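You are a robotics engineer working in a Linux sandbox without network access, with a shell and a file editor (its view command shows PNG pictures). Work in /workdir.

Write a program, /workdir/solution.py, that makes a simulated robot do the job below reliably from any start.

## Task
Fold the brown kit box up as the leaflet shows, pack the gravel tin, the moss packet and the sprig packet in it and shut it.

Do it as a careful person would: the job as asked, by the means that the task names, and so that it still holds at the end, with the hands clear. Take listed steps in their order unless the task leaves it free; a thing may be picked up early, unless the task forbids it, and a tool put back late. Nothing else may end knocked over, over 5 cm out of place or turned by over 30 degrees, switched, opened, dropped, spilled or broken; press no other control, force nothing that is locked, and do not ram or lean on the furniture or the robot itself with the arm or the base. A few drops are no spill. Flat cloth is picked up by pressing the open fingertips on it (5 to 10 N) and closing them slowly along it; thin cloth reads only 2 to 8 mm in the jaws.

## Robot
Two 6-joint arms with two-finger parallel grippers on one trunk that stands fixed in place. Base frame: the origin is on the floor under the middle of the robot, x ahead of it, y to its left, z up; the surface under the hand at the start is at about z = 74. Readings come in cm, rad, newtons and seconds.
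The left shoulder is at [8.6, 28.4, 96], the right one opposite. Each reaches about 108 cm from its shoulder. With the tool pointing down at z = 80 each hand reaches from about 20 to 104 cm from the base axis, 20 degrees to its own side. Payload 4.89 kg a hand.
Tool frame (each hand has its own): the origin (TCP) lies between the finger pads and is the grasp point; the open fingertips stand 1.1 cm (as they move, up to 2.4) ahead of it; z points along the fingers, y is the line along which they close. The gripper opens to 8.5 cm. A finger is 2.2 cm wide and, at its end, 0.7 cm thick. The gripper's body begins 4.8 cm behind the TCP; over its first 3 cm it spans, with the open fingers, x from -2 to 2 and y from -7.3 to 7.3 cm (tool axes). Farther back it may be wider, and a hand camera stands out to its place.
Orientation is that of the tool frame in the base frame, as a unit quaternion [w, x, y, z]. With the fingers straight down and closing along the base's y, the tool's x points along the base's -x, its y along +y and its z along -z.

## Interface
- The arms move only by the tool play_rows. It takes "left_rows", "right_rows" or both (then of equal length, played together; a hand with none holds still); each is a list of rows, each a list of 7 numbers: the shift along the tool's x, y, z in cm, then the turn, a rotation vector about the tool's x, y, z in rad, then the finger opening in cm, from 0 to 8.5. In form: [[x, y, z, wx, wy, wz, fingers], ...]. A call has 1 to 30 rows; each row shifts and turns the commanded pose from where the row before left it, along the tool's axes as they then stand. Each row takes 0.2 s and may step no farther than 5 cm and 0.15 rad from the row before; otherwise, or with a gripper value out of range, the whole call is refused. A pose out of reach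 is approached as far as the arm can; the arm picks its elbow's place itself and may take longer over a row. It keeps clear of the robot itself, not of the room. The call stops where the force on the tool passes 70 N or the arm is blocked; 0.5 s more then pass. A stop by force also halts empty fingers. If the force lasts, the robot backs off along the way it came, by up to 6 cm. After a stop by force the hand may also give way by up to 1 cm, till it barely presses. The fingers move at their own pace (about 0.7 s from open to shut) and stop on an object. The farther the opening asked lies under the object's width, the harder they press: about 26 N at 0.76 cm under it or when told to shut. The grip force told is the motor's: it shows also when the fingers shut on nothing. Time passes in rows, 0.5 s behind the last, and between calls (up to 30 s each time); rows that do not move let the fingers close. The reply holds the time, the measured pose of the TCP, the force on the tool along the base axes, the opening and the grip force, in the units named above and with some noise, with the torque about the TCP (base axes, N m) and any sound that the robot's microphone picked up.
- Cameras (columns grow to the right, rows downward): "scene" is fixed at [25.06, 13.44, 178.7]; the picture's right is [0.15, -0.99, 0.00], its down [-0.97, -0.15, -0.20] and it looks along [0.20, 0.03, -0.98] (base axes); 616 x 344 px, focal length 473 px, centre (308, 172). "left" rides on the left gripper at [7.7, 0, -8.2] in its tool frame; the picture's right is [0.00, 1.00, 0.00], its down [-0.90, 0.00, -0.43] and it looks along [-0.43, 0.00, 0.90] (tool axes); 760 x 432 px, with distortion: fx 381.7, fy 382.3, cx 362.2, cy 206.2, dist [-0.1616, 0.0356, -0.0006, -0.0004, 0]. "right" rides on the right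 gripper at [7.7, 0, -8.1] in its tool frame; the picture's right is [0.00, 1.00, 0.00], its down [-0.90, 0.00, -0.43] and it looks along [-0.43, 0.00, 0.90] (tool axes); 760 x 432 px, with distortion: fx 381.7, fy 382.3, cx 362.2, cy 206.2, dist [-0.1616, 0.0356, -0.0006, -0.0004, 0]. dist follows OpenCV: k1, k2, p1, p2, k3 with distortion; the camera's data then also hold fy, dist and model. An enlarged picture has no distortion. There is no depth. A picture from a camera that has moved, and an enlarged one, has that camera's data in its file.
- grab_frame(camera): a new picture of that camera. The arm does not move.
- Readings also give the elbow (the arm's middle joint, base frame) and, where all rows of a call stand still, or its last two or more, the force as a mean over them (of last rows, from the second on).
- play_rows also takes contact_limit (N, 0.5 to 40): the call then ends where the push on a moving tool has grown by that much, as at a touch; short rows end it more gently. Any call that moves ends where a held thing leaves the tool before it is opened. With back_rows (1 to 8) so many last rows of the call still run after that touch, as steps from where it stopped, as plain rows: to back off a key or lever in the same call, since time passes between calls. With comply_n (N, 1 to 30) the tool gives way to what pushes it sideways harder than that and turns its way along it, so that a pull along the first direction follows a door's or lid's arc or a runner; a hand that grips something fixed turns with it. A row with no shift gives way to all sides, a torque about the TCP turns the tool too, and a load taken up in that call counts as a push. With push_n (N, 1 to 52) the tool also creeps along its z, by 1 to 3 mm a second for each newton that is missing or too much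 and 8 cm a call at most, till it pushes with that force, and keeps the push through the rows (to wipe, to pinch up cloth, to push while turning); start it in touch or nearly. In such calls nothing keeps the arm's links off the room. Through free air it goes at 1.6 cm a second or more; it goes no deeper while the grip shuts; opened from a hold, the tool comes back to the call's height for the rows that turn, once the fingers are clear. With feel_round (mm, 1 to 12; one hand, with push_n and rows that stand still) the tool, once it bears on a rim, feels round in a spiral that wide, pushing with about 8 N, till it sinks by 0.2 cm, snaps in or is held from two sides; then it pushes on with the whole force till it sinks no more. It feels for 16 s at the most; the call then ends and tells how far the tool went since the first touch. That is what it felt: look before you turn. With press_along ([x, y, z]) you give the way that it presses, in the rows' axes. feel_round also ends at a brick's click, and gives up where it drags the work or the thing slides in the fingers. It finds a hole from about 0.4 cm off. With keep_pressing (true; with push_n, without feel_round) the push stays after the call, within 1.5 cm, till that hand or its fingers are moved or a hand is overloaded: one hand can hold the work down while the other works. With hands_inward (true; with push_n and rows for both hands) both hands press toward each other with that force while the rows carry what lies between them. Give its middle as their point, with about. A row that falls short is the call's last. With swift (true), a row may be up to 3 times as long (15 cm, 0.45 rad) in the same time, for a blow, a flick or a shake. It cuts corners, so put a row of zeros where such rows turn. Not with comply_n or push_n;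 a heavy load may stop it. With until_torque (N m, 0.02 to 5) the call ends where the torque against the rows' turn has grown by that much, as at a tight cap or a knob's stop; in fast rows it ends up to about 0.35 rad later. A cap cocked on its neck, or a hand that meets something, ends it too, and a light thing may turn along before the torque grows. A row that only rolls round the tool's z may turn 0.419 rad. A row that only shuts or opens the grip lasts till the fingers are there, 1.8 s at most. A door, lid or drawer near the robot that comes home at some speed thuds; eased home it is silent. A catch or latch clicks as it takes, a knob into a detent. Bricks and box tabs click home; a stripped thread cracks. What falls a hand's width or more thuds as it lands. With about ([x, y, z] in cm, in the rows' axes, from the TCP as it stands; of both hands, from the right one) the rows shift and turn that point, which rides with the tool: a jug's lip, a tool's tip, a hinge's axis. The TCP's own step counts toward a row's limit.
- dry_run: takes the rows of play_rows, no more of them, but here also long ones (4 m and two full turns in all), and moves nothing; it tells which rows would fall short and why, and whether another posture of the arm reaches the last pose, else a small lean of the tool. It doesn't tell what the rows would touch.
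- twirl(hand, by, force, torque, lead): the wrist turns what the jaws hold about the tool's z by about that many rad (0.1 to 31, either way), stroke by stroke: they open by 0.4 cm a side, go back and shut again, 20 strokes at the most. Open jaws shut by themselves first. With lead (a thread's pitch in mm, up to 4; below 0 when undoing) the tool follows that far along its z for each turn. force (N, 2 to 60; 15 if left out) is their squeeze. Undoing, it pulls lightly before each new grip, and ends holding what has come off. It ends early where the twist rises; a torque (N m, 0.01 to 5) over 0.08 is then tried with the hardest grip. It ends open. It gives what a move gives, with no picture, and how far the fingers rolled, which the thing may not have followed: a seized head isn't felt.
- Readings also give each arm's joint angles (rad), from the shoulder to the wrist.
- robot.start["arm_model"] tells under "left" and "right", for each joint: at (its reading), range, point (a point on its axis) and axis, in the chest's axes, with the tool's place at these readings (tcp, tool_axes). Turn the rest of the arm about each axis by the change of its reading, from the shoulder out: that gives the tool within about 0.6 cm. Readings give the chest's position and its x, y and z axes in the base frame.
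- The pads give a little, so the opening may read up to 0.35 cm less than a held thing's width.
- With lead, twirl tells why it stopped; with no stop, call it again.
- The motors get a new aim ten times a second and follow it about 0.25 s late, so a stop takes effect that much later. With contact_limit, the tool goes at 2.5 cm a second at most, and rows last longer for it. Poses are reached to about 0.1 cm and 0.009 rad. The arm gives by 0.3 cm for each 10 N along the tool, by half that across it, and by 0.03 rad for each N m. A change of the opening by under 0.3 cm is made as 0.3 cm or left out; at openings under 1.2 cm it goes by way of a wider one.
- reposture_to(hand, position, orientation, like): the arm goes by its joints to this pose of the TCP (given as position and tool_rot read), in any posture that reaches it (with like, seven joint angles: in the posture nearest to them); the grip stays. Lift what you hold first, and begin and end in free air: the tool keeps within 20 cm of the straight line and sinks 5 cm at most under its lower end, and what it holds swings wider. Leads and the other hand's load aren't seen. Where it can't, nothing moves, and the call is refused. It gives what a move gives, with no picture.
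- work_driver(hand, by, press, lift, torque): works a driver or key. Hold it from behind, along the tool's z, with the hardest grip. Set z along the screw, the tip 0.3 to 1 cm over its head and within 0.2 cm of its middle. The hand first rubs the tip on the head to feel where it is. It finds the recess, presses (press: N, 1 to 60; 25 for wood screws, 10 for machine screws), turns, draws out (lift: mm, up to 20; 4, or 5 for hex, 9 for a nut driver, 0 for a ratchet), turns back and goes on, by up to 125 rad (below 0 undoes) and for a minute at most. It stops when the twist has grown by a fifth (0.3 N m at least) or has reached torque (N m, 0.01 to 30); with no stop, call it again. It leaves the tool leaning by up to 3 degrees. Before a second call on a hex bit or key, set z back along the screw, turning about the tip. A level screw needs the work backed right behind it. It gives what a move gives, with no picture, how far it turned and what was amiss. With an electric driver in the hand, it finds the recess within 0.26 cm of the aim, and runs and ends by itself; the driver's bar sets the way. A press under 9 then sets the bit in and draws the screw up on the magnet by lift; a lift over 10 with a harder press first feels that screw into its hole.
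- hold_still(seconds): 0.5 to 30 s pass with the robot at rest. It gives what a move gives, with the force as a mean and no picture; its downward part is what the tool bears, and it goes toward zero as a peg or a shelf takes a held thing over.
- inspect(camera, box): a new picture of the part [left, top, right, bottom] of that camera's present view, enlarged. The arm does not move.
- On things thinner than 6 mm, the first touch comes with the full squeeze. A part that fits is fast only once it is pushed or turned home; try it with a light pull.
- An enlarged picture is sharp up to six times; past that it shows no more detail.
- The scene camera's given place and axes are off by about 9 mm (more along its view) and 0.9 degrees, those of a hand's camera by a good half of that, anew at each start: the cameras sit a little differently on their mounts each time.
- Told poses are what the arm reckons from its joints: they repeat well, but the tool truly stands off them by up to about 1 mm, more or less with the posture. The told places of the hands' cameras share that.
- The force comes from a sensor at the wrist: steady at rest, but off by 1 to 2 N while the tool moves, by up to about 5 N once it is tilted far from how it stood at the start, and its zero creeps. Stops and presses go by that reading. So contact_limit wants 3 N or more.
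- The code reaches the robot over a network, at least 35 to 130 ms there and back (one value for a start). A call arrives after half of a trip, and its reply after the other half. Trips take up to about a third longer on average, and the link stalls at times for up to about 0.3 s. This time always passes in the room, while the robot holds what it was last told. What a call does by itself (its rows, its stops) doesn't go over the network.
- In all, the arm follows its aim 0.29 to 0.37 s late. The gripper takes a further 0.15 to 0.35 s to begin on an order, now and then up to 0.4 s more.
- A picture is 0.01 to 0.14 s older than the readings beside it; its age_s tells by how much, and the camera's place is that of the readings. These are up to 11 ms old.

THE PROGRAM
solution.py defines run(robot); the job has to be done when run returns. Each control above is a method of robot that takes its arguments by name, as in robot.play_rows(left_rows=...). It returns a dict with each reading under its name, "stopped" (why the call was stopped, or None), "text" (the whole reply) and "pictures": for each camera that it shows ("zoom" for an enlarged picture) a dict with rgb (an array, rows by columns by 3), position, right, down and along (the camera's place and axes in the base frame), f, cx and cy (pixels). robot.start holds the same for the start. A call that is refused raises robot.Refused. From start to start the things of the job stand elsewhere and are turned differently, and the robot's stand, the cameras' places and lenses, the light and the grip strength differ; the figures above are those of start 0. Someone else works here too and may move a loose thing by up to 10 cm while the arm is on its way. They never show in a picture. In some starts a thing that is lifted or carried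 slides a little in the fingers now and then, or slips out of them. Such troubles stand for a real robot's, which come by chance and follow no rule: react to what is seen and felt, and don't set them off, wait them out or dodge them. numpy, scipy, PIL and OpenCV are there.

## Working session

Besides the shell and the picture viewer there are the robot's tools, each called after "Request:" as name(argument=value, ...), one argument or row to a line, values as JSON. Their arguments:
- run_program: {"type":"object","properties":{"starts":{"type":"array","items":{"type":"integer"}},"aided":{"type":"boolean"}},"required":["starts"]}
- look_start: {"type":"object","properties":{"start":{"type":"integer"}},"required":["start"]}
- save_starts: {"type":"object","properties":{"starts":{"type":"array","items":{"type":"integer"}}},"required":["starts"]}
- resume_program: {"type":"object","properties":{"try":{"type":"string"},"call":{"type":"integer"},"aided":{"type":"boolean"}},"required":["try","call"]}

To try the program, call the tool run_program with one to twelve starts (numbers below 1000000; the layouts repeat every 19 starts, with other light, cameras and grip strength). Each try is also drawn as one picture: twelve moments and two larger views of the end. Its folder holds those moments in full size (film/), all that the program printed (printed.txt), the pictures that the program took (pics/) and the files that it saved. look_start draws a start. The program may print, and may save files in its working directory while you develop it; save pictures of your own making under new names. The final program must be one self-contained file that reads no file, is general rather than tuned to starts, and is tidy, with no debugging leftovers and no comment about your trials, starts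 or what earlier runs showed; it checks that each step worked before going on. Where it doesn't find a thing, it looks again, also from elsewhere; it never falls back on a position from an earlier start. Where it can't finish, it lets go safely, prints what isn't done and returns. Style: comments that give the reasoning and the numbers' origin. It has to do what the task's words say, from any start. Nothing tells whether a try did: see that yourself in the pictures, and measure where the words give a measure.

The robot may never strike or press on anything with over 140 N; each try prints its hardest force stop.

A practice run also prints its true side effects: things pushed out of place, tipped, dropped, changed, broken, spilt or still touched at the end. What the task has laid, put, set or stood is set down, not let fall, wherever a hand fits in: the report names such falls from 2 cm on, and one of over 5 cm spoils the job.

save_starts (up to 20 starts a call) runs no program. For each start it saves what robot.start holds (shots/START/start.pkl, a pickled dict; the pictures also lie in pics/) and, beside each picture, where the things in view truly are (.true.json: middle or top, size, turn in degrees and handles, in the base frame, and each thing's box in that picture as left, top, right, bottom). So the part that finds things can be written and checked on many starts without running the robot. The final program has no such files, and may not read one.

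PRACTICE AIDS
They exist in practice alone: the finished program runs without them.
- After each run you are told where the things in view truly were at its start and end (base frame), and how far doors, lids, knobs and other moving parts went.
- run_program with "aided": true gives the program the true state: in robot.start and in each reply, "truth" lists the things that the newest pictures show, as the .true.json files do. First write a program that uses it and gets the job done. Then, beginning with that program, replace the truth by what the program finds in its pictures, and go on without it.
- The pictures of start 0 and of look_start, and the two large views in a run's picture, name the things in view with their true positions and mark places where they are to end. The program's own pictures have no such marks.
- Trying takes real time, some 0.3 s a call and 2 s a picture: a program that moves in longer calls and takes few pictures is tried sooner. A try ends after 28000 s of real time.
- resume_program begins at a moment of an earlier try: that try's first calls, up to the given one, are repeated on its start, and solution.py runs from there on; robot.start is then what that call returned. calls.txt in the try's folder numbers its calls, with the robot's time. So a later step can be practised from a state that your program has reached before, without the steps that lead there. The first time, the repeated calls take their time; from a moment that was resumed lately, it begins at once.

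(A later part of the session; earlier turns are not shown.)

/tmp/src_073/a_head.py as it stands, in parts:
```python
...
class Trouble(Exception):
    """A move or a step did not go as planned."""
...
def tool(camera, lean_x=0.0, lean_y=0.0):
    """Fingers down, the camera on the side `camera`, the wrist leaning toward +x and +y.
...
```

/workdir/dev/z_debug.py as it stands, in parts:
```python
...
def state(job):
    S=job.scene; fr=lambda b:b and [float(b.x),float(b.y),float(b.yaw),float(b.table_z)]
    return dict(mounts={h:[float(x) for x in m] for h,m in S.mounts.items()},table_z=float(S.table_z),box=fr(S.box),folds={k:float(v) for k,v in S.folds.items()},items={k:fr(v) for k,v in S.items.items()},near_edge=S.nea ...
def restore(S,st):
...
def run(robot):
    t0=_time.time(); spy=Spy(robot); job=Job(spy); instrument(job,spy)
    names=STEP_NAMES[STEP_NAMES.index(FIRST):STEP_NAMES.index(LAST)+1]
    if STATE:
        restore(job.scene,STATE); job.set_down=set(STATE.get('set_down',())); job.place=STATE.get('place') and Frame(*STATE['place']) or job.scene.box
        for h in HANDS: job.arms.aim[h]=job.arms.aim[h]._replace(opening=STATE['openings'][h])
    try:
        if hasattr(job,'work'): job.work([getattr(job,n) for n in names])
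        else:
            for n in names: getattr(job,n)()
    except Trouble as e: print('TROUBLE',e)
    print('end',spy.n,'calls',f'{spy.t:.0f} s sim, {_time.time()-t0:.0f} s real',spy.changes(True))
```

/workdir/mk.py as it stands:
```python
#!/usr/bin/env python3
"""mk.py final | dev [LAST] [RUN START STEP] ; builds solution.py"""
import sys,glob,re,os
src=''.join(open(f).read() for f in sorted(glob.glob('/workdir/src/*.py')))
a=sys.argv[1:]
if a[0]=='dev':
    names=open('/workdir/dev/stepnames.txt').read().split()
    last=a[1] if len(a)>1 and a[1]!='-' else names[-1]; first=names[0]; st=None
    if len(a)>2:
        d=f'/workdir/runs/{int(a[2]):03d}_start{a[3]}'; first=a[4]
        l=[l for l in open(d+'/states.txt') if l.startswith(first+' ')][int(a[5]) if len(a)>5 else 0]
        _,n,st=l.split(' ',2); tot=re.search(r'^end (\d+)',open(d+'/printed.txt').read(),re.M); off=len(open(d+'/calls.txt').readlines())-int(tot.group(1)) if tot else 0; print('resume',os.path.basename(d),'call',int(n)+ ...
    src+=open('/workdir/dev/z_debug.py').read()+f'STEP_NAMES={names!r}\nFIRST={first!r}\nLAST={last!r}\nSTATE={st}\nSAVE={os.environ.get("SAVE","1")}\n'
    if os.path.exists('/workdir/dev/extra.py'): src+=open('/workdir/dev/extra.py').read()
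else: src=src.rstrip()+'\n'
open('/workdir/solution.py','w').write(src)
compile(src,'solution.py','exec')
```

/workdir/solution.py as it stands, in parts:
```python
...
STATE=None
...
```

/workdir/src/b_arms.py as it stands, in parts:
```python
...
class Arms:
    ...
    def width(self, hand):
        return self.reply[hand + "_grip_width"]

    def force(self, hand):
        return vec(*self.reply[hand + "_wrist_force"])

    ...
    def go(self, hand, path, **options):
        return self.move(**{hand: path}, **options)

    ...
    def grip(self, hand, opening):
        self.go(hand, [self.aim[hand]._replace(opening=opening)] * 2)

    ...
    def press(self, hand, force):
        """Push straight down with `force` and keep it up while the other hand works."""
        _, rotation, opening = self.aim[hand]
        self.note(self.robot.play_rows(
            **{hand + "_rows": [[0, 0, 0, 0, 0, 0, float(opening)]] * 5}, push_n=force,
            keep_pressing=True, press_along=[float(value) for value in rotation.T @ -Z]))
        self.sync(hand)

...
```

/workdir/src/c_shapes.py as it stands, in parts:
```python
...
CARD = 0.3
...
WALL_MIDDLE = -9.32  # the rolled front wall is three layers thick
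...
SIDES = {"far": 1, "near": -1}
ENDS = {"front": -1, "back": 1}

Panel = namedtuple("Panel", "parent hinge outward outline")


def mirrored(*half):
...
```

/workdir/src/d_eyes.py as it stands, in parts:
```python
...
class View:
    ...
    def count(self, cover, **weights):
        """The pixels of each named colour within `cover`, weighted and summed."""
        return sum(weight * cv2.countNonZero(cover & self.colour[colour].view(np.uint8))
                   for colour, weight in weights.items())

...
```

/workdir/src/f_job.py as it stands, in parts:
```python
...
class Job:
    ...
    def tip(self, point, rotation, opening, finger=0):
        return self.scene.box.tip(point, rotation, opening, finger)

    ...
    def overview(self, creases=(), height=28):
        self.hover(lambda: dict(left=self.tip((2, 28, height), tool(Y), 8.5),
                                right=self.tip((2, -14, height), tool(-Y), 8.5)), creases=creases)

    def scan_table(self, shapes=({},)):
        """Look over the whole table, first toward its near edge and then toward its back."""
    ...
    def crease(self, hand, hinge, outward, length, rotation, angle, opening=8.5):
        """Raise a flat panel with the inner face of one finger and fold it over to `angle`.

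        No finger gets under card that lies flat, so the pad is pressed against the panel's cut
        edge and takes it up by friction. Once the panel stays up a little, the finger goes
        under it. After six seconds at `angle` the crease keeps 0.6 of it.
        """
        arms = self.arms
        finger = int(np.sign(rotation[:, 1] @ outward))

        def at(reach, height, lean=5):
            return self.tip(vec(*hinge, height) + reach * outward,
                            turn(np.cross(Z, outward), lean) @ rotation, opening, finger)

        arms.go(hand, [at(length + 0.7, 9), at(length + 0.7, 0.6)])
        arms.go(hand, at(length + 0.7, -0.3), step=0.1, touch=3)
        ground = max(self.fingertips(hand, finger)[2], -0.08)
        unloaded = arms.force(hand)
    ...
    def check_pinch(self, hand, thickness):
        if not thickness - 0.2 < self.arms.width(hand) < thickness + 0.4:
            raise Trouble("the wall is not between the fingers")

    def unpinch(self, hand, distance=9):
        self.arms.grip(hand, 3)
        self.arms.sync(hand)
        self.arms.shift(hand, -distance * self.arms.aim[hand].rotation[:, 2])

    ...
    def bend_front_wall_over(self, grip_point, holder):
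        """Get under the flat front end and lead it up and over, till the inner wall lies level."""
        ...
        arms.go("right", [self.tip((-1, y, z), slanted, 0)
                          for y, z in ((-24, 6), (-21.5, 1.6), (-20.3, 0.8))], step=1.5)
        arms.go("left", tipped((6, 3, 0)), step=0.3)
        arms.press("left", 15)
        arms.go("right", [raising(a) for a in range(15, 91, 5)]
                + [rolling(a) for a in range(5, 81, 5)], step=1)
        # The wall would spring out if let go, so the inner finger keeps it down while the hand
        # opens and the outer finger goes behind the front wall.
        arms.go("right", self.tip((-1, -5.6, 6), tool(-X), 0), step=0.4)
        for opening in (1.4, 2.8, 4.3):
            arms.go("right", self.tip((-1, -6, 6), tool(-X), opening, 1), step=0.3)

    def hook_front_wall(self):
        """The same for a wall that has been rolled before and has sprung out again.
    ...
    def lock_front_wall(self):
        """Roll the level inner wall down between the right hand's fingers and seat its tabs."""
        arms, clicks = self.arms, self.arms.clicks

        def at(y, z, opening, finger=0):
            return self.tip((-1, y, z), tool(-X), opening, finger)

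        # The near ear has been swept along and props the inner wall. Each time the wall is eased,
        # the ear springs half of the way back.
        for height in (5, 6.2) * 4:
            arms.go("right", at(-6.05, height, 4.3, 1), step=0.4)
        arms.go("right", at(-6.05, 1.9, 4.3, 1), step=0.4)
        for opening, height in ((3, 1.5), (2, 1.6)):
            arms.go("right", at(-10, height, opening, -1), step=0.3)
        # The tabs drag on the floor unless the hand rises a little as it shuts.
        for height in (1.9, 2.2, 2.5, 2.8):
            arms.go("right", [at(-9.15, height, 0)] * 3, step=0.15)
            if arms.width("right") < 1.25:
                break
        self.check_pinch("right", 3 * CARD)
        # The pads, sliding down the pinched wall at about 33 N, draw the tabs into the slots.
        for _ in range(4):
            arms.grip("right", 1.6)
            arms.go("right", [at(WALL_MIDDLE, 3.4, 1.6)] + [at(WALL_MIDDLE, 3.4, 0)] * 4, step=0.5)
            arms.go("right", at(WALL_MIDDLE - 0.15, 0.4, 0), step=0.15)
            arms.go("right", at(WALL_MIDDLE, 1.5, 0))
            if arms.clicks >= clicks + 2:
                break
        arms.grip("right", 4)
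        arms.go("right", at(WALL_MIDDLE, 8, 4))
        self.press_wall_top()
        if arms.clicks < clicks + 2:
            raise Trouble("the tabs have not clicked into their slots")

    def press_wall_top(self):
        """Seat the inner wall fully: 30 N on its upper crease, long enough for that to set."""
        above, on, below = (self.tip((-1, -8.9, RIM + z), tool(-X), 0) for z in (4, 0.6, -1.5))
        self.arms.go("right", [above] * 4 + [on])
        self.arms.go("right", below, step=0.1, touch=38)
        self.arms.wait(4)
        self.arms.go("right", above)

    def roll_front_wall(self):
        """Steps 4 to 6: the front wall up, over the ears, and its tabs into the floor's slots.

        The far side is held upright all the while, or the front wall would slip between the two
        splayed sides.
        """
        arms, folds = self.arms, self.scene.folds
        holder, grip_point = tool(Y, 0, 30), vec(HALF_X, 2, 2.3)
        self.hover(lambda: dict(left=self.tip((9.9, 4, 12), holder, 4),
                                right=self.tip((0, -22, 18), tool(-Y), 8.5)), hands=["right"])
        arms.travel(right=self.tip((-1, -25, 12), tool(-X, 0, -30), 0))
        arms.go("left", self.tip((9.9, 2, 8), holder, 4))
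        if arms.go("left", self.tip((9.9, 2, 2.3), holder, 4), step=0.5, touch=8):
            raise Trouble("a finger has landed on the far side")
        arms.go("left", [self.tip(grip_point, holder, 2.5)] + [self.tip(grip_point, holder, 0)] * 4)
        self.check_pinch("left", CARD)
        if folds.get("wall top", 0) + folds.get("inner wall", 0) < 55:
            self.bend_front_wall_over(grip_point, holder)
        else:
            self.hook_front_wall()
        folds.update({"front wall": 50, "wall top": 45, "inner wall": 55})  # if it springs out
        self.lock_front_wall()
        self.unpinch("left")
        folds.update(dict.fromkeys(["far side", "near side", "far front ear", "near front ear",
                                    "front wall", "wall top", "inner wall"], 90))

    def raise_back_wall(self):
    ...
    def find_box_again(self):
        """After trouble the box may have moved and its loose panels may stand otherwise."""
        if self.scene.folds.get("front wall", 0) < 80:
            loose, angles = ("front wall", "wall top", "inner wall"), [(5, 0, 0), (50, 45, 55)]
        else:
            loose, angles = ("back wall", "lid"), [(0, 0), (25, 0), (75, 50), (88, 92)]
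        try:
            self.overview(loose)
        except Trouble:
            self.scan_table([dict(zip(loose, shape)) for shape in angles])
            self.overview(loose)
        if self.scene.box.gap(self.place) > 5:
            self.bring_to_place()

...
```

```bash
cd /workdir; cp -r src dev/src_079; sed -n '/== roll_front_wall/,$p' runs/079_start17/log.txt | cut -c1-190 | head -90; cut -c1-60 runs/079_start17/states.txt
```

```text
== roll_front_wall call 125 NS=72 FS=70 NFE=80 FFE=82 NBE=90 FBE=88
 126   268 play l[ 9.9   4.02 11.95] w4.03 F[1 0 0] r[  0.07 -22.03  17.91] w8.53 F[ 0  1 -1]
 127   269 hold
   #19 fit_box [39.96 27.31  0.03] z74.01 err [-0.22 -0.01  0.64] 
 129   272 play r[ -1.01 -24.97  12.02] w0.00 F[1 2 0]
 130   273 hold
 131   274 play l[9.84 2.   7.99] w4.03 F[0 0 0]
 132   278 play l[9.87 2.02 2.28] w4.03 F[1 0 0]
 133   280 play l[9.06 2.08 2.25] w0.27 F[0 0 2] FS=90
 134   281 play l[9.15 2.5  3.46] w0.32 F[ 1 -1  0] BW=7 tilt8
 135   284 play r[ -0.91 -20.32   0.84] w0.00 F[1 1 0] tilt8
 136   286 play l[9.11 2.08 2.36] w0.27 F[1 0 0] FW=11 WT=6 IW=5 BW=0
 137   288 play l[9.13 2.12 2.25] w0.27 F[-1  1 15]
 138   294 play r[-0.9  -6.89  7.76] w0.00 F[ 1 -4  3] NS=74 NFE=103 FFE=94 FW=91 WT=43 IW=13
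 139   296 play r[-0.94 -6.2   7.02] w0.00 F[ 0 -3  4] NS=77 NFE=109 WT=57
 140   297 play r[-0.91 -5.7   6.37] w0.00 F[-1 -4  6] NS=82 NFE=114 FFE=103 WT=68
 141   299 play r[-0.91 -6.53  6.35] w1.45 F[1 2 6] FFE=90 WT=69
 142   300 play r[-0.89 -7.25  6.32] w2.88 F[1 1 4] NFE=113 WT=71 IW=12
 143   301 play r[-0.94 -8.01  6.34] w4.37 F[1 2 5] NFE=112 FW=89 WT=72 IW=10
 144   303 play r[-0.92 -8.04  5.37] w4.37 F[0 2 5] NS=90 NFE=111 FW=88 WT=84 IW=12
 145   304 play r[-0.97 -8.2   6.35] w4.28 F[1 0 1] NS=85 NFE=100 FW=86 WT=78 IW=8
 146   306 play r[-0.98 -8.15  5.36] w4.33 F[-2  2  4] NS=89 NFE=99 WT=88 IW=11
 147   307 play r[-0.98 -8.19  6.35] w4.28 F[ 1 -1  1] NS=86 NFE=94 WT=79 IW=7
 148   309 play r[-0.98 -8.15  5.34] w4.33 F[0 1 4] NS=89 WT=88 IW=11
 149   310 play r[-0.96 -8.21  6.33] w4.28 F[ 0 -1  1] NS=87 NFE=91 WT=79 IW=7
 150   312 play r[-0.95 -8.15  5.31] w4.33 F[0 0 3] NS=89 WT=90 IW=9
 151   314 play r[-0.98 -8.2   6.31] w4.28 F[ 0 -1  1] NS=87 NFE=90 WT=80 IW=7
 152   316 play r[-0.95 -8.1   2.25] w4.33 F[0 2 4] NS=90 FW=88 WT=97 IW=41
 153   318 play r[-0.94 -8.34  1.69] w3.13 F[0 4 1] IW=53
 154   320 play r[-0.89 -8.82  1.68] w2.29 F[1 6 0] IW=64
 155   322 play r[-0.88 -8.99  1.95] w1.99 F[ 2  5 -3] FS=91 WT=86 IW=78 tilt1
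 156   324 play r[-0.88 -9.07  2.15] w1.85 F[ 2  4 -4] WT=81 IW=86 tilt2
 157   326 play r[-0.89 -9.12  2.33] w1.76 F[ 1  4 -6] WT=79 IW=89 tilt3
 158   327 play r[-0.93 -9.16  2.65] w1.45 F[ 0 -1 -7] NS=89 FW=89 WT=72 IW=100 BW=2 tilt4
!! trouble in roll_front_wall : the wall is not between the fingers
 159   329 hold WT=70 IW=105 tilt4
 160   331 play r[-0.95 -9.2   2.78] w3.04 F[0 0 0] FS=90 IW=108 BW=0
 161   332 play r[-0.98 -9.15 10.97] w3.04 F[0 0 1]
 162   334 play r[-1.09 -9.14 26.04] w3.04 F[-1  0 -1]
 163   335 play l[9.14 2.09 1.74] w3.00 F[1 0 0]
 164   336 play l[9.12 6.1  8.66] w3.00 F[ 0 -1  0]
 165   338 play l[ 9.16  6.1  26.01] w3.00 F[ 1  0 -1]
 166   341 play l[ 2.24 28.06 28.02] w8.53 F[0 0 0] r[  2.02 -13.98  28.04] w8.48 F[-1  0 -1]
 167   342 hold
   #20 fit_box [39.93 27.3   0.43] z74.01 err [-0.03  0.04  0.15] front wall=91/89.7 wall top=51/69.8 inner wall=55/107.6 
== roll_front_wall call 169 NS=88 FS=90 NFE=90 FFE=90 NBE=89 FBE=88 FW=90 WT=70 IW=108
 170   345 play l[ 9.84  4.02 11.89] w3.99 F[0 0 0] r[  0.07 -21.98  17.99] w8.48 F[-1  0  0]
 171   346 hold
   #21 fit_box [39.93 27.3   0.43] z74.01 err [-0.03  0.04  0.13] the box is not seen where and as it should be
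!! trouble in roll_front_wall : the box is not seen where and as it should be
 173   348 hold
 174   349 play r[  0.05 -21.97  17.97] w8.48 F[-1  0  0]
 175   350 play r[ -0.05 -22.01  25.95] w8.48 F[-1  0  0]
 176   351 play r[ -0.   -22.02  26.  ] w8.48 F[-1  0  0]
 177   353 play l[ 9.85  4.17 12.12] w5.52 F[1 0 0]
 178   354 play l[ 9.88  8.18 19.11] w5.52 F[1 0 0]
 179   355 play l[ 9.83  8.15 25.96] w5.52 F[ 1 -1 -1]
 180   357 play l[ 2.09 27.97 27.96] w8.53 F[0 0 0] r[  1.99 -13.97  28.04] w8.48 F[0 0 0]
 181   358 hold
   #22 fit_box [39.93 27.31  0.45] z74.01 err [-0.04  0.05  0.17] back wall=0/0.1 lid=-0/-0.1 
== roll_front_wall call 183 NS=88 FS=90 NFE=90 FFE=90 NBE=89 FBE=88 FW=90 WT=70 IW=108
 184   361 play l[ 9.76  4.   12.04] w4.03 F[1 0 0] r[ -0.02 -22.01  18.05] w8.48 F[0 0 0]
 185   362 hold
   #23 fit_box [39.93 27.31  0.45] z74.01 err [-0.03  0.05  0.14] the box is not seen where and as it should be
!! trouble in roll_front_wall : the box is not seen where and as it should be
 187   364 hold
 188   365 play r[ -0.02 -22.05  17.97] w8.48 F[0 0 0]
 189   366 play r[ -0.04 -22.05  26.  ] w8.48 F[ 0  0 -1]
 190   367 play r[ -0.01 -22.04  26.01] w8.48 F[ 0  0 -1]
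 191   369 play l[ 9.81  4.1  12.2 ] w5.52 F[ 0  0 -1]
 192   370 play l[ 9.78  8.12 19.2 ] w5.52 F[ 1 -1  0]
 193   371 play l[ 9.76  8.11 25.98] w5.52 F[ 1 -1 -1]
 194   373 play l[ 2.15 28.01 27.96] w8.53 F[0 0 0] r[  1.99 -13.96  28.03] w8.48 F[0 0 0]
 195   374 hold
   #24 fit_box [39.94 27.29  0.45] z74.01 err [-0.03  0.03  0.17] back wall=0/0.1 lid=-0/-0.1 
== roll_front_wall call 197 NS=88 FS=90 NFE=90 FFE=90 NBE=89 FBE=88 FW=90 WT=70 IW=108
 198   377 play l[ 9.89  4.05 11.95] w4.03 F[ 1 -1 -1] r[  0.15 -22.02  17.91] w8.48 F[1 1 0]
 199   378 hold
   #25 fit_box [39.94 27.29  0.45] z74.01 err [-0.02  0.03  0.15] the box is not seen where and as it should be
!! trouble in roll_front_wall : the box is not seen where and as it should be
 201   380 hold
 202   381 play r[  0.13 -22.    17.9 ] w8.48 F[0 1 0]
 203   382 play r[  0.07 -22.12  25.89] w8.48 F[-1  0  0]
 204   383 play r[  0.12 -22.02  26.02] w8.48 F[0 0 0]
 205   385 play l[ 9.89  4.18 12.17] w5.56 F[ 0  0 -1]
 206   386 play l[ 9.87  8.13 19.07] w5.56 F[ 1 -1 -1]
 207   387 play l[ 9.85  8.16 26.04] w5.56 F[ 1  0 -1]
survey 0 {'mounts': {'left': [0.0, 0.0, 0.0, 0.0, 0.0, 0.0],
square_up 8 {'mounts': {'left': [0.0, 0.0, 0.0, 0.0, 0.0, 0.
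calibrate 27 {'mounts': {'left': [0.0, 0.0, 0.0, 0.0, 0.0, 0
raise_sides 47 {'mounts': {'left': [-0.07137215146719424, 0.
fold_front_ears 82 {'mounts': {'left': [-0.07137215146719424
fold_back_ears 98 {'mounts': {'left': [-0.07137215146719424,
roll_front_wall 125 {'mounts': {'left': [-0.0713721514671942
roll_front_wall 169 {'mounts': {'left': [-0.0713721514671942
roll_front_wall 183 {'mounts': {'left': [-0.0713721514671942
roll_front_wall 197 {'mounts': {'left': [-0.0713721514671942
```

```bash
cd /workdir; sed -n '/== roll_front_wall/,/== raise_back/p' runs/079_start18/log.txt | cut -c1-190 | head -110
```

```text
== roll_front_wall call 125 NS=70 FS=70 NFE=81 FFE=81 NBE=88 FBE=87
 126   268 play l[ 9.91  4.03 11.99] w4.00 F[0 0 1] r[  0.   -21.98  18.11] w8.53 F[1 0 1]
 127   270 hold
   #19 fit_box [39.27 22.78  1.23] z74.00 err [-0.15  0.06  0.01] 
 129   273 play r[ -0.98 -25.    12.07] w0.00 F[1 1 1]
 130   274 hold
 131   276 play l[9.84 1.95 7.96] w4.00 F[-1  0  0]
 132   280 play l[9.82 1.93 2.29] w4.00 F[0 0 1]
 133   282 play l[9.06 1.96 2.37] w0.29 F[-1  0  2] FS=90
 134   284 play l[9.04 2.43 3.49] w0.29 F[0 0 1] BW=1 off[-0.15  0.36 -0.16] tilt2
 135   286 play r[ -0.98 -20.48   0.67] w0.00 F[-2 -4  0] off[-0.03  0.58 -0.32] tilt2
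 136   288 play l[9.24 2.29 2.94] w0.32 F[ 0  9 16] FW=2 WT=2 IW=2 BW=0 off[ 0.07  0.52 -0.78]
 137   290 play l[9.24 2.28 2.94] w0.32 F[ 1  9 15] off[ 0.07  0.5  -0.78]
 138   297 play r[-1.06 -6.79  7.51] w0.00 F[1 0 1] FW=0 WT=5 IW=-2 off[ 0.03  0.34 -0.62]
 139   298 play r[-1.1  -6.09  6.68] w0.00 F[1 0 1] off[ 0.01  0.32 -0.62]
 140   300 play r[-1.02 -5.7   5.9 ] w0.00 F[0 0 1] off[ 0.01  0.32 -0.62]
 141   301 play r[-1.   -6.76  5.92] w1.40 F[2 0 0] off[ 0.01  0.3  -0.62]
 142   303 play r[-1.03 -7.43  5.89] w2.81 F[0 0 1] off[ 0.01  0.3  -0.62]
 143   304 play r[-0.98 -8.17  5.95] w4.28 F[0 0 0] off[ 0.01  0.3  -0.62]
 144   306 play r[-0.99 -8.22  4.9 ] w4.28 F[0 0 1] off[ 0.01  0.3  -0.62]
 145   307 play r[-0.95 -8.21  6.13] w4.28 F[ 0 -1  0] off[ 0.01  0.3  -0.62]
 146   309 play r[-1.01 -8.22  4.96] w4.28 F[0 0 1] off[ 0.01  0.3  -0.62]
 147   310 play r[-0.99 -8.19  6.15] w4.28 F[0 0 0] off[ 0.01  0.3  -0.62]
 148   312 play r[-1.01 -8.18  4.96] w4.28 F[0 0 0] off[ 0.01  0.28 -0.47]
 149   313 play r[-1.07 -8.22  6.1 ] w4.28 F[ 0  0 -1] off[ 0.01  0.28 -0.47]
 150   315 play r[-1.   -8.27  4.92] w4.28 F[ 0 -1  1] off[ 0.01  0.26 -0.47]
 151   317 play r[-1.   -8.23  6.12] w4.28 F[0 0 0] off[ 0.01  0.26 -0.47]
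 152   320 play r[-1.03 -8.22  1.84] w4.28 F[ 0 -1  1] off[ 0.01  0.26 -0.47]
 153   322 play r[-1.   -8.54  1.51] w2.99 F[0 0 0]
 154   323 play r[-0.99 -9.07  1.54] w2.02 F[ 1 -1  0]
 155   325 play r[-0.99 -9.16  1.83] w0.00 F[1 0 0]
!! trouble in roll_front_wall : the wall is not between the fingers
 156   327 hold
 157   329 play r[-1.   -9.17  1.9 ] w2.99 F[1 0 0]
 158   330 play r[-0.99 -9.17  9.86] w2.99 F[ 0  0 -1]
 159   332 play r[-1.01 -9.17 26.04] w2.99 F[ 0  0 -1]
 160   333 play l[9.06 1.99 2.49] w2.99 F[-1  0  1] FS=79
 161   334 play l[9.1  6.03 9.4 ] w2.99 F[-1  0  1]
 162   336 play l[ 9.06  6.05 26.03] w2.99 F[-1  0  0]
 163   340 play l[ 2.01 28.04 28.02] w8.50 F[0 0 0] r[  1.91 -14.05  28.05] w8.53 F[1 1 0]
 164   341 hold
   #20 fit_box [39.13 23.07  0.61] z74.00 err [-0.15  0.06 -0.01] front wall=2/0.0 wall top=-0/4.9 inner wall=-0/-1.5 
== roll_front_wall call 166 NS=70 FS=79 NFE=80 FFE=81 NBE=87 FBE=87 WT=5 IW=-2
 167   344 play l[ 9.89  3.99 11.98] w4.00 F[0 1 1] r[ -0.01 -22.06  18.06] w8.53 F[1 0 1]
 168   345 hold
   #21 fit_box [39.07 23.05  0.87] z74.00 err [-0.19  0.03  0.11] 
 170   348 play r[ -0.99 -24.92  12.03] w0.00 F[2 1 0]
 171   349 hold
 172   350 play l[9.93 1.97 8.02] w4.00 F[0 0 1]
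 173   354 play l[9.97 2.01 2.39] w4.00 F[0 0 1]
 174   356 play l[9.22 1.99 2.31] w0.29 F[0 0 0] FS=90
 175   357 play l[9.22 2.46 3.52] w0.29 F[0 0 0] BW=8 tilt9
 176   360 play r[ -0.97 -20.38   0.75] w0.00 F[1 1 0] tilt8
 177   362 play l[9.25 2.03 2.36] w0.29 F[0 1 1] FW=8 WT=11 IW=3 BW=-0
 178   364 play l[9.25 2.07 2.32] w0.29 F[-3  0 13]
 179   371 play r[-0.98 -6.89  7.68] w0.00 F[ 0 -5  3] NS=71 NFE=106 FFE=92 FW=91 WT=44 IW=12
 180   372 play r[-0.99 -6.22  6.97] w0.00 F[ 0 -6  5] NS=75 NFE=113 FFE=96 WT=58
 181   373 play r[-0.98 -5.79  6.34] w0.00 F[ 0 -7  9] NS=80 NFE=121 FFE=109 WT=68
 182   375 play r[-0.98 -6.64  6.38] w1.40 F[0 1 7] FFE=90 WT=69
 183   376 play r[-0.97 -7.34  6.34] w2.84 F[0 1 7]
 184   378 play r[-1.   -8.04  6.31] w4.39 F[1 0 6] WT=70
 185   379 play r[-1.   -7.99  5.47] w4.43 F[0 2 9] NS=90 NFE=126 WT=82
 186   381 play r[-0.99 -8.22  6.29] w4.36 F[ 1 -1  1] NS=84 NFE=110 FW=88 WT=76 IW=8
 187   382 play r[-0.98 -8.11  5.34] w4.43 F[1 1 8] NS=90 NFE=112 FW=90 WT=85 IW=11
 188   384 play r[-1.02 -8.25  6.29] w4.36 F[ 1 -1  1] NS=85 NFE=102 FW=88 WT=77 IW=7
 189   386 play r[-1.02 -8.13  5.32] w4.43 F[-1  2  6] NS=90 FW=89 WT=86 IW=11
 190   387 play r[-1.02 -8.26  6.27] w4.32 F[ 2 -2  1] NS=86 NFE=98 FW=88 WT=78 IW=7
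 191   389 play r[-1.   -8.12  5.27] w4.39 F[0 1 5] NS=90 NFE=99 FW=89 WT=87 IW=11
 192   390 play r[-1.03 -8.27  6.25] w4.32 F[ 1 -1  1] NS=87 NFE=94 FW=88 WT=78 IW=7
 193   393 play r[-0.98 -8.2   2.14] w4.39 F[0 1 4] NS=91 NFE=91 FW=90 WT=98 IW=42
 194   394 play r[-1.02 -8.45  1.6 ] w3.10 F[0 3 2] NFE=90 IW=57
 195   396 play r[-0.93 -8.82  1.63] w2.30 F[4 8 0] WT=97 IW=63
 196   398 play r[-0.92 -9.06  1.84] w1.94 F[ 2  4 -3] NS=89 WT=84 IW=82 tilt1
 197   400 play r[-0.99 -9.18  2.07] w1.48 F[ 1 -1 -4] NS=88 FS=91 WT=73 IW=99 tilt2
 198   402 play r[-0.99 -9.19  2.33] w1.33 F[ 1  0 -6] WT=70 IW=104 BW=1 tilt3
 199   405 play r[-1.02 -9.27  2.57] w0.94 F[ 1  0 -7] IW=110 tilt4
 200   407 play r[-1.01 -9.15  2.63] w1.69 F[ 0  2 -1] IW=100 tilt1
 201   409 play r[-1.02 -9.35  3.48] w1.04 F[2 1 0] FS=90 IW=107 BW=0
 202   414 play r[-0.88 -9.37  1.56] w0.97 F[ 0  0 24] WT=81 IW=100 heard: click, click
 203   415 play r[-0.87 -9.37  1.57] w0.97 F[3 2 0]
 204   417 play r[-1.01 -9.42  1.78] w4.03 F[0 0 0] IW=98
 205   418 play r[-1.02 -9.44  8.08] w4.03 F[0 0 0]
 206   420 play r[-0.99 -9.05  6.31] w0.00 F[0 0 0]
 207   425 play r[-0.99 -8.9   5.54] w0.00 F[-6 -6 34] NS=90 FW=90 WT=93 IW=86
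 208   430 hold WT=94 IW=85
 209   431 play r[-1.01 -9.04  9.6 ] w0.00 F[ 0 -1  0] FW=90
 210   433 play l[9.2  2.08 1.84] w2.99 F[0 0 1]
 211   434 play l[9.15 6.57 9.67] w2.99 F[0 0 0]
== raise_back_wall call 211 NS=90 FS=90 NFE=90 FFE=90 NBE=87 FBE=87 FW=90 WT=94 IW=85
```

```bash
cd /workdir; sed -n '/== fold_wings/,/== shut/p' runs/079_start18/log.txt | cut -c1-170 | head -130
```

```text
== fold_wings_and_flap call 306 NS=90 FS=91 NFE=90 FFE=90 NBE=87 FBE=87 FW=90 WT=92 IW=87 BW=32 LID=-1 FWG=1
 307   616 play l[-0.08 45.95 22.01] w8.53 F[-1  0  0]
 308   617 hold
 309   619 play r[ 0.05 19.52  8.98] w5.04 F[1 0 0]
 310   620 hold
 311   624 play r[ 0.03 19.58  1.56] w5.04 F[1 0 1] BW=6 LID=-2
 312   627 play r[ 0.05 19.58  0.83] w5.04 F[1 1 1] BW=0 LID=-0 STOP touch
 313   628 play r[ 0.07 19.63  0.67] w5.98 F[-3  0 46]
 314   631 play l[-0.03 42.04 16.95] w8.53 F[0 0 0]
 315   632 hold
   #47 fit_box [39.09 -7.84 -0.3 ] z74.00 err [-0.07  0.13 -0.02] 
 317   636 play l[ 0.04 36.88  0.75] w2.99 F[-1  0  0] off[ 0.07 -0.3  -0.  ]
 318   638 play l[-0.02 36.92  0.22] w2.99 F[-1  0  0] off[ 0.07 -0.32 -0.  ] STOP touch
 319   640 play l[ 0.07 35.88  0.2 ] w3.13 F[-1  6  6] off[ 0.07 -0.32 -0.  ]
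 320   641 play l[ 0.07 35.74  0.2 ] w3.24 F[-1 11  6] off[ 0.07 -0.36  0.15]
 321   642 play l[ 0.07 35.73  0.2 ] w3.24 F[-1 11  6] off[ 0.07 -0.36  0.15]
 322   644 play l[ 0.04 35.71  0.6 ] w3.10 F[ 1  3 -1] FL=5 off[ 0.13 -0.46  0.3 ] STOP stopped in row 3 (left hand): the held thing left the tool; the comman
 323   649 play l[ 0.08 33.28  3.95] w3.35 F[-3 15 15] FL=57 off[ 0.13 -0.68  0.3 ]
 324   651 play l[-0.03 36.62  1.07] w2.99 F[-1  0  1] FL=20 off[ 0.13 -0.68  0.3 ]
 325   656 play l[ 0.02 30.76  3.61] w3.10 F[-1  3  2] FL=97 off[ 0.13 -0.7   0.15]
 326   662 hold off[ 0.13 -0.7   0.15]
 327   666 play l[-0.02 33.16  9.15] w3.02 F[-1  0  0] FL=56 off[ 0.13 -0.7   0.15]
 328   669 play l[-0.02 41.98 16.95] w8.50 F[-1  0 -1] off[ 0.13 -0.7   0.15]
 329   670 hold off[ 0.13 -0.7   0.15]
   #48 fit_box [39.2  -8.15 -0.05] z74.00 err [-0.02  0.39  0.1 ] flap=74/55.5 
 331   673 play l[ 9.66 27.9   0.99] w8.50 F[0 0 0] off[ 0.01 -0.38 -0.11]
 332   675 play l[ 9.69 27.93  0.36] w8.50 F[-1  1  1] off[ 0.01 -0.38 -0.11] STOP touch
 333   678 play l[ 8.91 28.02  0.38] w8.57 F[9 1 2] off[ 0.01 -0.38 -0.11]
 334   678 play l[ 8.87 28.04  0.38] w8.57 F[9 2 2] off[ 0.02 -0.36  0.11]
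 335   684 play l[ 5.79 28.03  3.98] w8.50 F[-1  1  0] FWG=0 off[ 0.12 -0.43  0.72]
 336   686 play l[ 9.57 28.04  1.25] w8.50 F[-1  1  0] off[ 0.12 -0.43  0.72]
 337   690 play l[ 1.25 28.07  2.25] w8.50 F[0 1 0] off[ 0.14 -0.43  0.81]
 338   697 hold off[ 0.14 -0.43  0.81]
 339   700 play l[ 6.   28.05  9.36] w8.50 F[0 1 0] off[ 0.12 -0.43  0.72]
 340   702 play l[ 0.17 42.03 17.  ] w8.50 F[0 0 0] off[ 0.14 -0.43  0.81]
 341   703 hold off[ 0.14 -0.43  0.81]
   #49 fit_box [39.33 -8.17  0.96] z74.00 err [-0.01  0.41  0.2 ] far wing=1/0.1 
 343   706 play l[ 9.73 28.06  1.  ] w8.50 F[0 0 0] off[-0.   -0.41 -0.29]
 344   708 play l[ 9.72 28.09  0.42] w8.50 F[-1  0  1] off[-0.   -0.41 -0.29] STOP touch
 345   711 play l[ 8.92 27.98  0.37] w8.57 F[10  2  1] off[ 0.05 -0.41  0.21]
 346   716 play l[ 5.71 28.01  3.98] w8.50 F[0 1 0] off[ 0.14 -0.49  0.61]
 347   718 play l[ 9.52 27.92  1.22] w8.50 F[-1  0  0] off[ 0.14 -0.49  0.61]
 348   723 play l[ 1.28 27.99  2.23] w8.50 F[0 1 0] off[ 0.15 -0.49  0.71]
 349   729 hold off[ 0.15 -0.49  0.71]
 350   733 play l[ 5.88 27.95  9.29] w8.50 F[-1  0  0] off[ 0.14 -0.49  0.61]
 351   735 play l[ 0.03 41.92 16.94] w8.50 F[-1  0  0] off[ 0.15 -0.49  0.71]
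 352   736 hold off[ 0.15 -0.49  0.71]
   #50 fit_box [39.44 -8.23  1.93] z74.00 err [-0.04  0.43  0.26] far wing=1/0.1 
 354   738 play l[ 9.77 27.95  1.04] w8.50 F[0 1 0] off[ 0.03 -0.43 -0.36]
 355   741 play l[ 9.74 27.98  0.38] w8.53 F[0 1 0] off[ 0.06 -0.43 -0.3 ] STOP touch
 356   743 play l[ 8.98 28.02  0.36] w8.57 F[9 1 2] off[ 0.09 -0.46 -0.03]
 357   744 play l[ 8.85 28.07  0.34] w8.57 F[11  3  1] off[ 0.13 -0.5   0.25]
 358   750 play l[ 5.81 28.    3.89] w8.50 F[0 0 0] off[ 0.26 -0.53  0.94]
 359   752 play l[ 9.55 28.01  1.23] w8.50 F[0 1 0] off[ 0.26 -0.53  0.94]
 360   756 play l[ 1.29 27.97  2.23] w8.50 F[0 1 0] off[ 0.26 -0.53  0.97]
 361   763 hold off[ 0.26 -0.53  0.97]
 362   766 play l[ 5.98 28.04  9.35] w8.50 F[-1  1 -1] off[ 0.26 -0.53  0.94]
 363   768 play l[ 0.04 41.96 16.98] w8.50 F[ 0  0 -1] off[ 0.26 -0.53  0.97]
 364   769 hold off[ 0.26 -0.53  0.97]
   #51 fit_box [39.67 -8.31  3.03] z74.00 err [-0.03  0.45  0.13] far wing=1/0.1 
!! trouble in fold_wings_and_flap : the far wing does not stay folded
 366   771 hold off[ 0.03 -0.45 -0.13]
 367   777 play r[ 0.55 19.64 -1.37] w8.78 F[-1 -1 19] off[ 0.05 -0.45 -0.13]
 368   778 play r[ 0.33 16.31  5.12] w8.53 F[1 1 0] off[ 0.02 -0.45 -0.16]
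 369   780 play r[ 0.39 16.3  26.08] w8.53 F[1 0 0] off[ 0.02 -0.45 -0.16]
 370   782 play l[ 0.64 42.05 16.97] w8.50 F[-1  0 -1] off[ 0.02 -0.45 -0.16]
 371   783 play l[ 0.61 42.07 25.  ] w8.50 F[-1  1  0] off[ 0.02 -0.45 -0.16]
 372   784 play l[ 0.62 42.03 26.  ] w8.50 F[ 0  0 -1] off[ 0.02 -0.45 -0.16]
 373   787 play l[ 2.07 27.98 28.02] w8.50 F[0 0 0] r[  2.12 -13.96  28.17] w8.53 F[1 0 1] off[ 0.03 -0.46 -0.16]
 374   788 hold off[ 0.03 -0.46 -0.16]
   #52 fit_box [39.56 -8.6   2.65] z74.00 err [-0.14  0.16 -0.22] back wall=1/0.2 lid=-1/-0.2 
== fold_wings_and_flap call 376 NS=89 FS=91 NFE=90 FFE=90 NBE=87 FBE=87 FW=90 WT=92 IW=87 FL=55
 377   790 play l[ 0.02 45.98 21.88] w8.50 F[0 0 0]
 378   791 hold
 379   794 play r[-0.1  19.52  9.01] w5.04 F[1 0 1]
 380   795 hold
 381   799 play r[ 0.1  19.51  1.73] w5.04 F[0 0 1]
 382   802 play r[ 0.09 19.49  0.82] w5.04 F[1 1 2] STOP touch
 383   803 play r[ 0.15 19.53  0.7 ] w5.87 F[-5  1 46]
 384   805 play l[ 0.05 42.06 17.05] w8.50 F[-1  0  0]
 385   806 hold
   #53 fit_box [39.67 -8.25  2.96] z74.00 err [-0.05  0.51  0.04] 
 387   809 play l[ 9.68 27.97  0.99] w8.50 F[-1  1  0] off[ 0.05 -0.51 -0.04]
 388   812 play l[ 9.72 28.02  0.42] w8.50 F[-1  0  1] off[ 0.05 -0.51 -0.04] STOP touch
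 389   814 play l[ 8.96 27.95  0.33] w8.57 F[9 0 1] off[ 0.05 -0.51 -0.04]
 390   815 play l[ 8.94 27.95  0.33] w8.57 F[13  0  0] off[ 0.05 -0.51 -0.04]
 391   816 play l[ 8.95 27.95  0.33] w8.57 F[9 1 1] off[ 0.05 -0.51 -0.04]
 392   822 play l[ 6.21 27.97  4.39] w8.57 F[8 1 8] FWG=67 off[ 0.05 -0.49 -0.04]
 393   824 play l[ 9.5  27.97  1.21] w8.50 F[0 0 0] FWG=31 off[ 0.05 -0.49 -0.04]
 394   828 play l[ 1.33 27.96  2.37] w8.53 F[1 0 4] FWG=155 off[ 0.05 -0.49 -0.04]
 395   834 hold FWG=156 off[ 0.07 -0.49 -0.21]
 396   838 play l[ 5.93 27.99  9.35] w8.50 F[-1  0  0] FWG=92 off[ 0.07 -0.49 -0.21]
 397   840 play l[-0.08 41.94 16.87] w8.50 F[-1  0  0] off[ 0.09 -0.49 -0.16]
 398   841 hold off[ 0.09 -0.49 -0.16]
   #54 fit_box [39.76 -8.28  3.2 ] z74.00 err [-0.01  0.45  0.4 ] far wing=91/92.1 
 400   844 play l[-9.81 27.99  1.06] w8.50 F[-1  0  0] off[ 0.01 -0.45 -0.4 ]
 401   846 play l[-9.81 28.03  0.4 ] w8.50 F[0 0 0] off[ 0.01 -0.45 -0.4 ] STOP touch
 402   848 play l[-8.77 28.    0.33] w8.57 F[-9 -2  6] off[ 0.01 -0.45 -0.4 ]
 403   849 play l[-8.75 27.98  0.32] w8.57 F[-13  -1   6] off[ 0.01 -0.45 -0.4 ]
 404   855 play l[-6.14 28.02  4.2 ] w8.57 F[-14   1  13] NW=62 off[-0.04 -0.48 -0.9 ]
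 405   857 play l[-9.51 28.03  1.23] w8.50 F[-1  0  0] NW=28 off[-0.02 -0.48 -1.07]
 406   861 play l[-1.23 27.95  2.37] w8.57 F[-2 -1  4] NW=153 off[ 0.01 -0.48 -1.01]
 407   868 hold off[ 0.01 -0.48 -1.01]
 408   871 play l[-5.94 28.02  9.3 ] w8.50 F[-1  0 -1] NW=90 off[ 0.01 -0.48 -1.01]
 409   873 play l[ 0.08 41.99 16.96] w8.50 F[0 1 0] off[ 0.01 -0.48 -1.01]
 410   874 hold off[ 0.01 -0.48 -1.01]
   #55 fit_box [39.74 -8.29  2.61] z74.00 err [-0.02  0.47  0.42] near wing=93/90.3 
 412   876 play r[-0.17 19.33  7.38] w5.04 F[1 1 1] off[ 0.02 -0.47 -0.42] STOP stopped in row 3 (right hand): the held thing left the tool; the comma
 413   877 play r[-0.06 19.28 12.54] w5.04 F[1 0 0] off[ 0.02 -0.47 -0.42]
== shut call 413 NS=89 FS=91 NFE=90 FFE=90 NBE=86 FBE=87 FW=90 WT=92 IW=87 NW=90 FWG=92 FL=55
```

```bash
cd /workdir; for d in runs/078_* runs/079_* runs/073_*; do echo -n "$d "; sed -n '/== roll_front_wall/,/== raise_back/p' $d/log.txt | grep -E ' r\[' | sed -n '4,6p' | grep -oE 'F\[[^]]*\]' | tr '\n' ' '; sed -n '/== roll_front_wall/,/== raise_back/p' $d/log.txt | grep -E ' r\[' | sed -n '3p' | grep -oE 'F\[[^]]*\]' ; done
```

```text
runs/078_start10 F[-1 -4  3] F[ 0 -5  5] F[ 1 -7  8] F[-1  1  0]
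runs/078_start11 F[ 1 -3  4] F[ 0 -5  5] F[ 1 -5  7] F[-1  0  0]
runs/078_start12 F[-1 -4  3] F[ 0 -5  4] F[ 1 -5  7] F[0 0 1]
runs/078_start6 F[ 0 -4  3] F[-1 -4  5] F[ 0 -6  7] F[ 0 -1  1]
runs/078_start7 F[ 0 -6  3] F[ 0 -5  5] F[-1 -7  8] F[-1  0  0]
runs/078_start8 F[ 1 -6  3] F[ 0 -5  5] F[-1 -5  8] F[0 0 1]
runs/079_start13 F[ 1 -5  2] F[ 0 -5  4] F[-1 -6  7] F[ 0 -1 -1]
runs/079_start14 F[-1 -4  2] F[-1 -5  5] F[ 0 -5  8] F[ 0 -1  0]
runs/079_start15 F[ 0 -4  1] F[ 0 -4  3] F[ 1 -5  7] F[ 1  0 -1]
runs/079_start16 F[ 1 -5  2] F[ 0 -5  4] F[ 0 -6  8] F[ 2 -1 -1]
runs/079_start17 F[ 1 -4  3] F[ 0 -3  4] F[-1 -4  6] F[1 1 0]
runs/079_start18 F[1 0 1] F[1 0 1] F[0 0 1] F[-2 -4  0]
runs/079_start9 F[ 1 -4  4] F[ 1 -6  4] F[-1 -6  8] F[0 0 0]
runs/073_start1 F[-1 -5  2] F[ 0 -4  4] F[ 0 -5  8] F[0 0 2]
runs/073_start15 F[-1 -4  3] F[ 0 -5  4] F[-1 -7  8] F[ 1  0 -1]
runs/073_start2 F[ 0 -3  3] F[ 1 -4  4] F[ 0 -6  8] F[-1  2 -1]
runs/073_start3 F[-1 -5  3] F[ 2 -4  5] F[ 1 -6  8] F[-1 -1  2]
runs/073_start4 F[ 0 -5  2] F[ 0 -5  4] F[ 0 -6  8] F[-1  1 -1]
runs/073_start5 F[-1 -4  2] F[-1 -5  4] F[-1 -6  8] F[-1  0  1]
```

```bash
cd /workdir; python3 - <<'E'
import re
p='src/f_job.py'; s=open(p).read()
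def rep(a,b):
    global s
    assert s.count(a)==1,(s.count(a),a)
    s=s.replace(a,b)
rep('''        arms.go("right", self.tip((-1, -5.6, 6), tool(-X), 0), step=0.4)
        for opening in (1.4, 2.8, 4.3):
''','''        arms.go("right", self.tip((-1, -5.6, 6), tool(-X), 0), step=0.4)
        if np.linalg.norm(arms.force("right")) < 3:  # its two creases push back with about 9 N
            raise Trouble("the front wall has not come along")
        for opening in (1.4, 2.8, 4.3):
''')
rep('''        arms, clicks = self.arms, self.arms.clicks

        def at(y, z, opening, finger=0):''','''        arms = self.arms

        def at(y, z, opening, finger=0):''')
rep('''        for height in (1.9, 2.2, 2.5, 2.8):
            arms.go("right", [at(-9.15, height, 0)] * 3, step=0.15)
            if arms.width("right") < 1.25:
                break
        self.check_pinch("right", 3 * CARD)
        # The pads, sliding down the pinched wall at about 33 N, draw the tabs into the slots.
        for _ in range(4):
            arms.grip("right", 1.6)
            arms.go("right", [at(WALL_MIDDLE, 3.4, 1.6)] + [at(WALL_MIDDLE, 3.4, 0)] * 4, step=0.5)
            arms.go("right", at(WALL_MIDDLE - 0.15, 0.4, 0), step=0.15)
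            arms.go("right", at(WALL_MIDDLE, 1.5, 0))
            if arms.clicks >= clicks + 2:
                break
        arms.grip("right", 4)
        arms.go("right", at(WALL_MIDDLE, 8, 4))
        self.press_wall_top()
        if arms.clicks < clicks + 2:
            raise Trouble("the tabs have not clicked into their slots")
''','''        for height in (1.9, 2.2, 2.5, 2.8, 3.1):
            arms.go("right", [at(-9.15, height, 0)] * 3, step=0.15)
            if arms.width("right") < 1.25:
                break
        if not 2.5 * CARD < arms.width("right") < 2.1:
            raise Trouble("the rolled wall is not between the fingers")
        # The pads, sliding down the pinched wall at about 33 N, draw the tabs into the slots.
        for _ in range(4):
            loose = arms.width("right") + 0.6
            arms.grip("right", loose)
            arms.go("right", [at(WALL_MIDDLE, 3.4, loose)] + [at(WALL_MIDDLE, 3.4, 0)] * 4,
                    step=0.5)
            arms.go("right", at(WALL_MIDDLE - 0.15, 0.4, 0), step=0.15)
            arms.go("right", at(WALL_MIDDLE, 1.5, 0))
            if self.tabs_are_home():
                break
        arms.grip("right", 4)
        arms.go("right", at(WALL_MIDDLE, 8, 4))
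        self.press_wall_top()
        if not self.tabs_are_home():
            raise Trouble("the tabs have not clicked into their slots")

    def tabs_are_home(self):
        return self.arms.clicks >= 2
''')
rep('''        if folds.get("wall top", 0) + folds.get("inner wall", 0) < 55:
            self.bend_front_wall_over(grip_point, holder)
        else:
            self.hook_front_wall()
        folds.update({"front wall": 50, "wall top": 45, "inner wall": 55})  # if it springs out
        self.lock_front_wall()
        self.unpinch("left")
        folds.update(dict.fromkeys(["far side", "near side", "far front ear", "near front ear",
                                    "front wall", "wall top", "inner wall"], 90))
''','''        if folds.get("front wall", 0) > 80:  # rolled in already, with the tabs beside their slots
            arms.press("left", 15)
            arms.go("right", self.tip((-1, -6.05, 9), tool(-X), 4.3, 1))
        elif folds.get("wall top", 0) + folds.get("inner wall", 0) > 55:
            self.hook_front_wall()
        else:
            self.bend_front_wall_over(grip_point, holder)
        self.lock_front_wall()
        self.unpinch("left")
        folds.update(TRAY)
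''')
rep('''        if self.scene.folds.get("front wall", 0) < 80:
            loose, angles = ("front wall", "wall top", "inner wall"), [(5, 0, 0), (50, 45, 55)]
        else:
            loose, angles = ("back wall", "lid"), [(0, 0), (25, 0), (75, 50), (88, 92)]
        try:
            self.overview(loose)
        except Trouble:
            self.scan_table([dict(zip(loose, shape)) for shape in angles])
            self.overview(loose)
''','''        if self.tabs_are_home():
            self.scene.folds.update(TRAY)
            loose, angles = ("back wall", "lid"), [(0, 0), (25, 0), (75, 50), (88, 92)]
        else:
            loose = ("front wall", "wall top", "inner wall", "far side", "near side")
            angles = [(5, 0, 0), (50, 45, 55), (90, 80, 100, 90, 90)]
        try:
            self.overview(loose)
        except Trouble:
            self.scan_table([{**self.scene.folds, **dict(zip(loose, shape))} for shape in angles])
            self.overview(loose)
''')
open(p,'w').write(s)
p='src/c_shapes.py'; s=open(p).read()
rep('''ENDS = {"front": -1, "back": 1}
''','''ENDS = {"front": -1, "back": 1}
# The creases that the locked front wall holds square.
TRAY = dict.fromkeys(["far side", "near side", "far front ear", "near front ear", "front wall",
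                      "wall top", "inner wall"], 90)
''')
open(p,'w').write(s)
p='dev/z_debug.py'; s=open(p).read()
rep("set_down=sorted(job.set_down),","set_down=sorted(job.set_down),clicks=job.arms.clicks,")
rep("job.set_down=set(STATE.get('set_down',()));","job.set_down=set(STATE.get('set_down',())); job.arms.clicks=STATE.get('clicks',2*(STATE['folds'].get('wall top',0)==90));")
open(p,'w').write(s)
E
SAVE=1 ./mk.py dev raise_back_wall 79 17 roll_front_wall 0
```

```text
resume 079_start17 call 125 (offset 0 )
```

```bash
cd /workdir; python3 - <<'E'
p='src/f_job.py'; s=open(p).read()
a='''            self.bend_front_wall_over(grip_point, holder)
        self.lock_front_wall()
'''
assert a in s
s=s.replace(a,'''            self.bend_front_wall_over(grip_point, holder)
        folds.update({"front wall": 50, "wall top": 45, "inner wall": 55})  # if it springs out
        self.lock_front_wall()
''')
open(p,'w').write(s)
E
SAVE=1 ./mk.py dev raise_back_wall 79 17 roll_front_wall 0
```

```text
resume 079_start17 call 125 (offset 0 )
```

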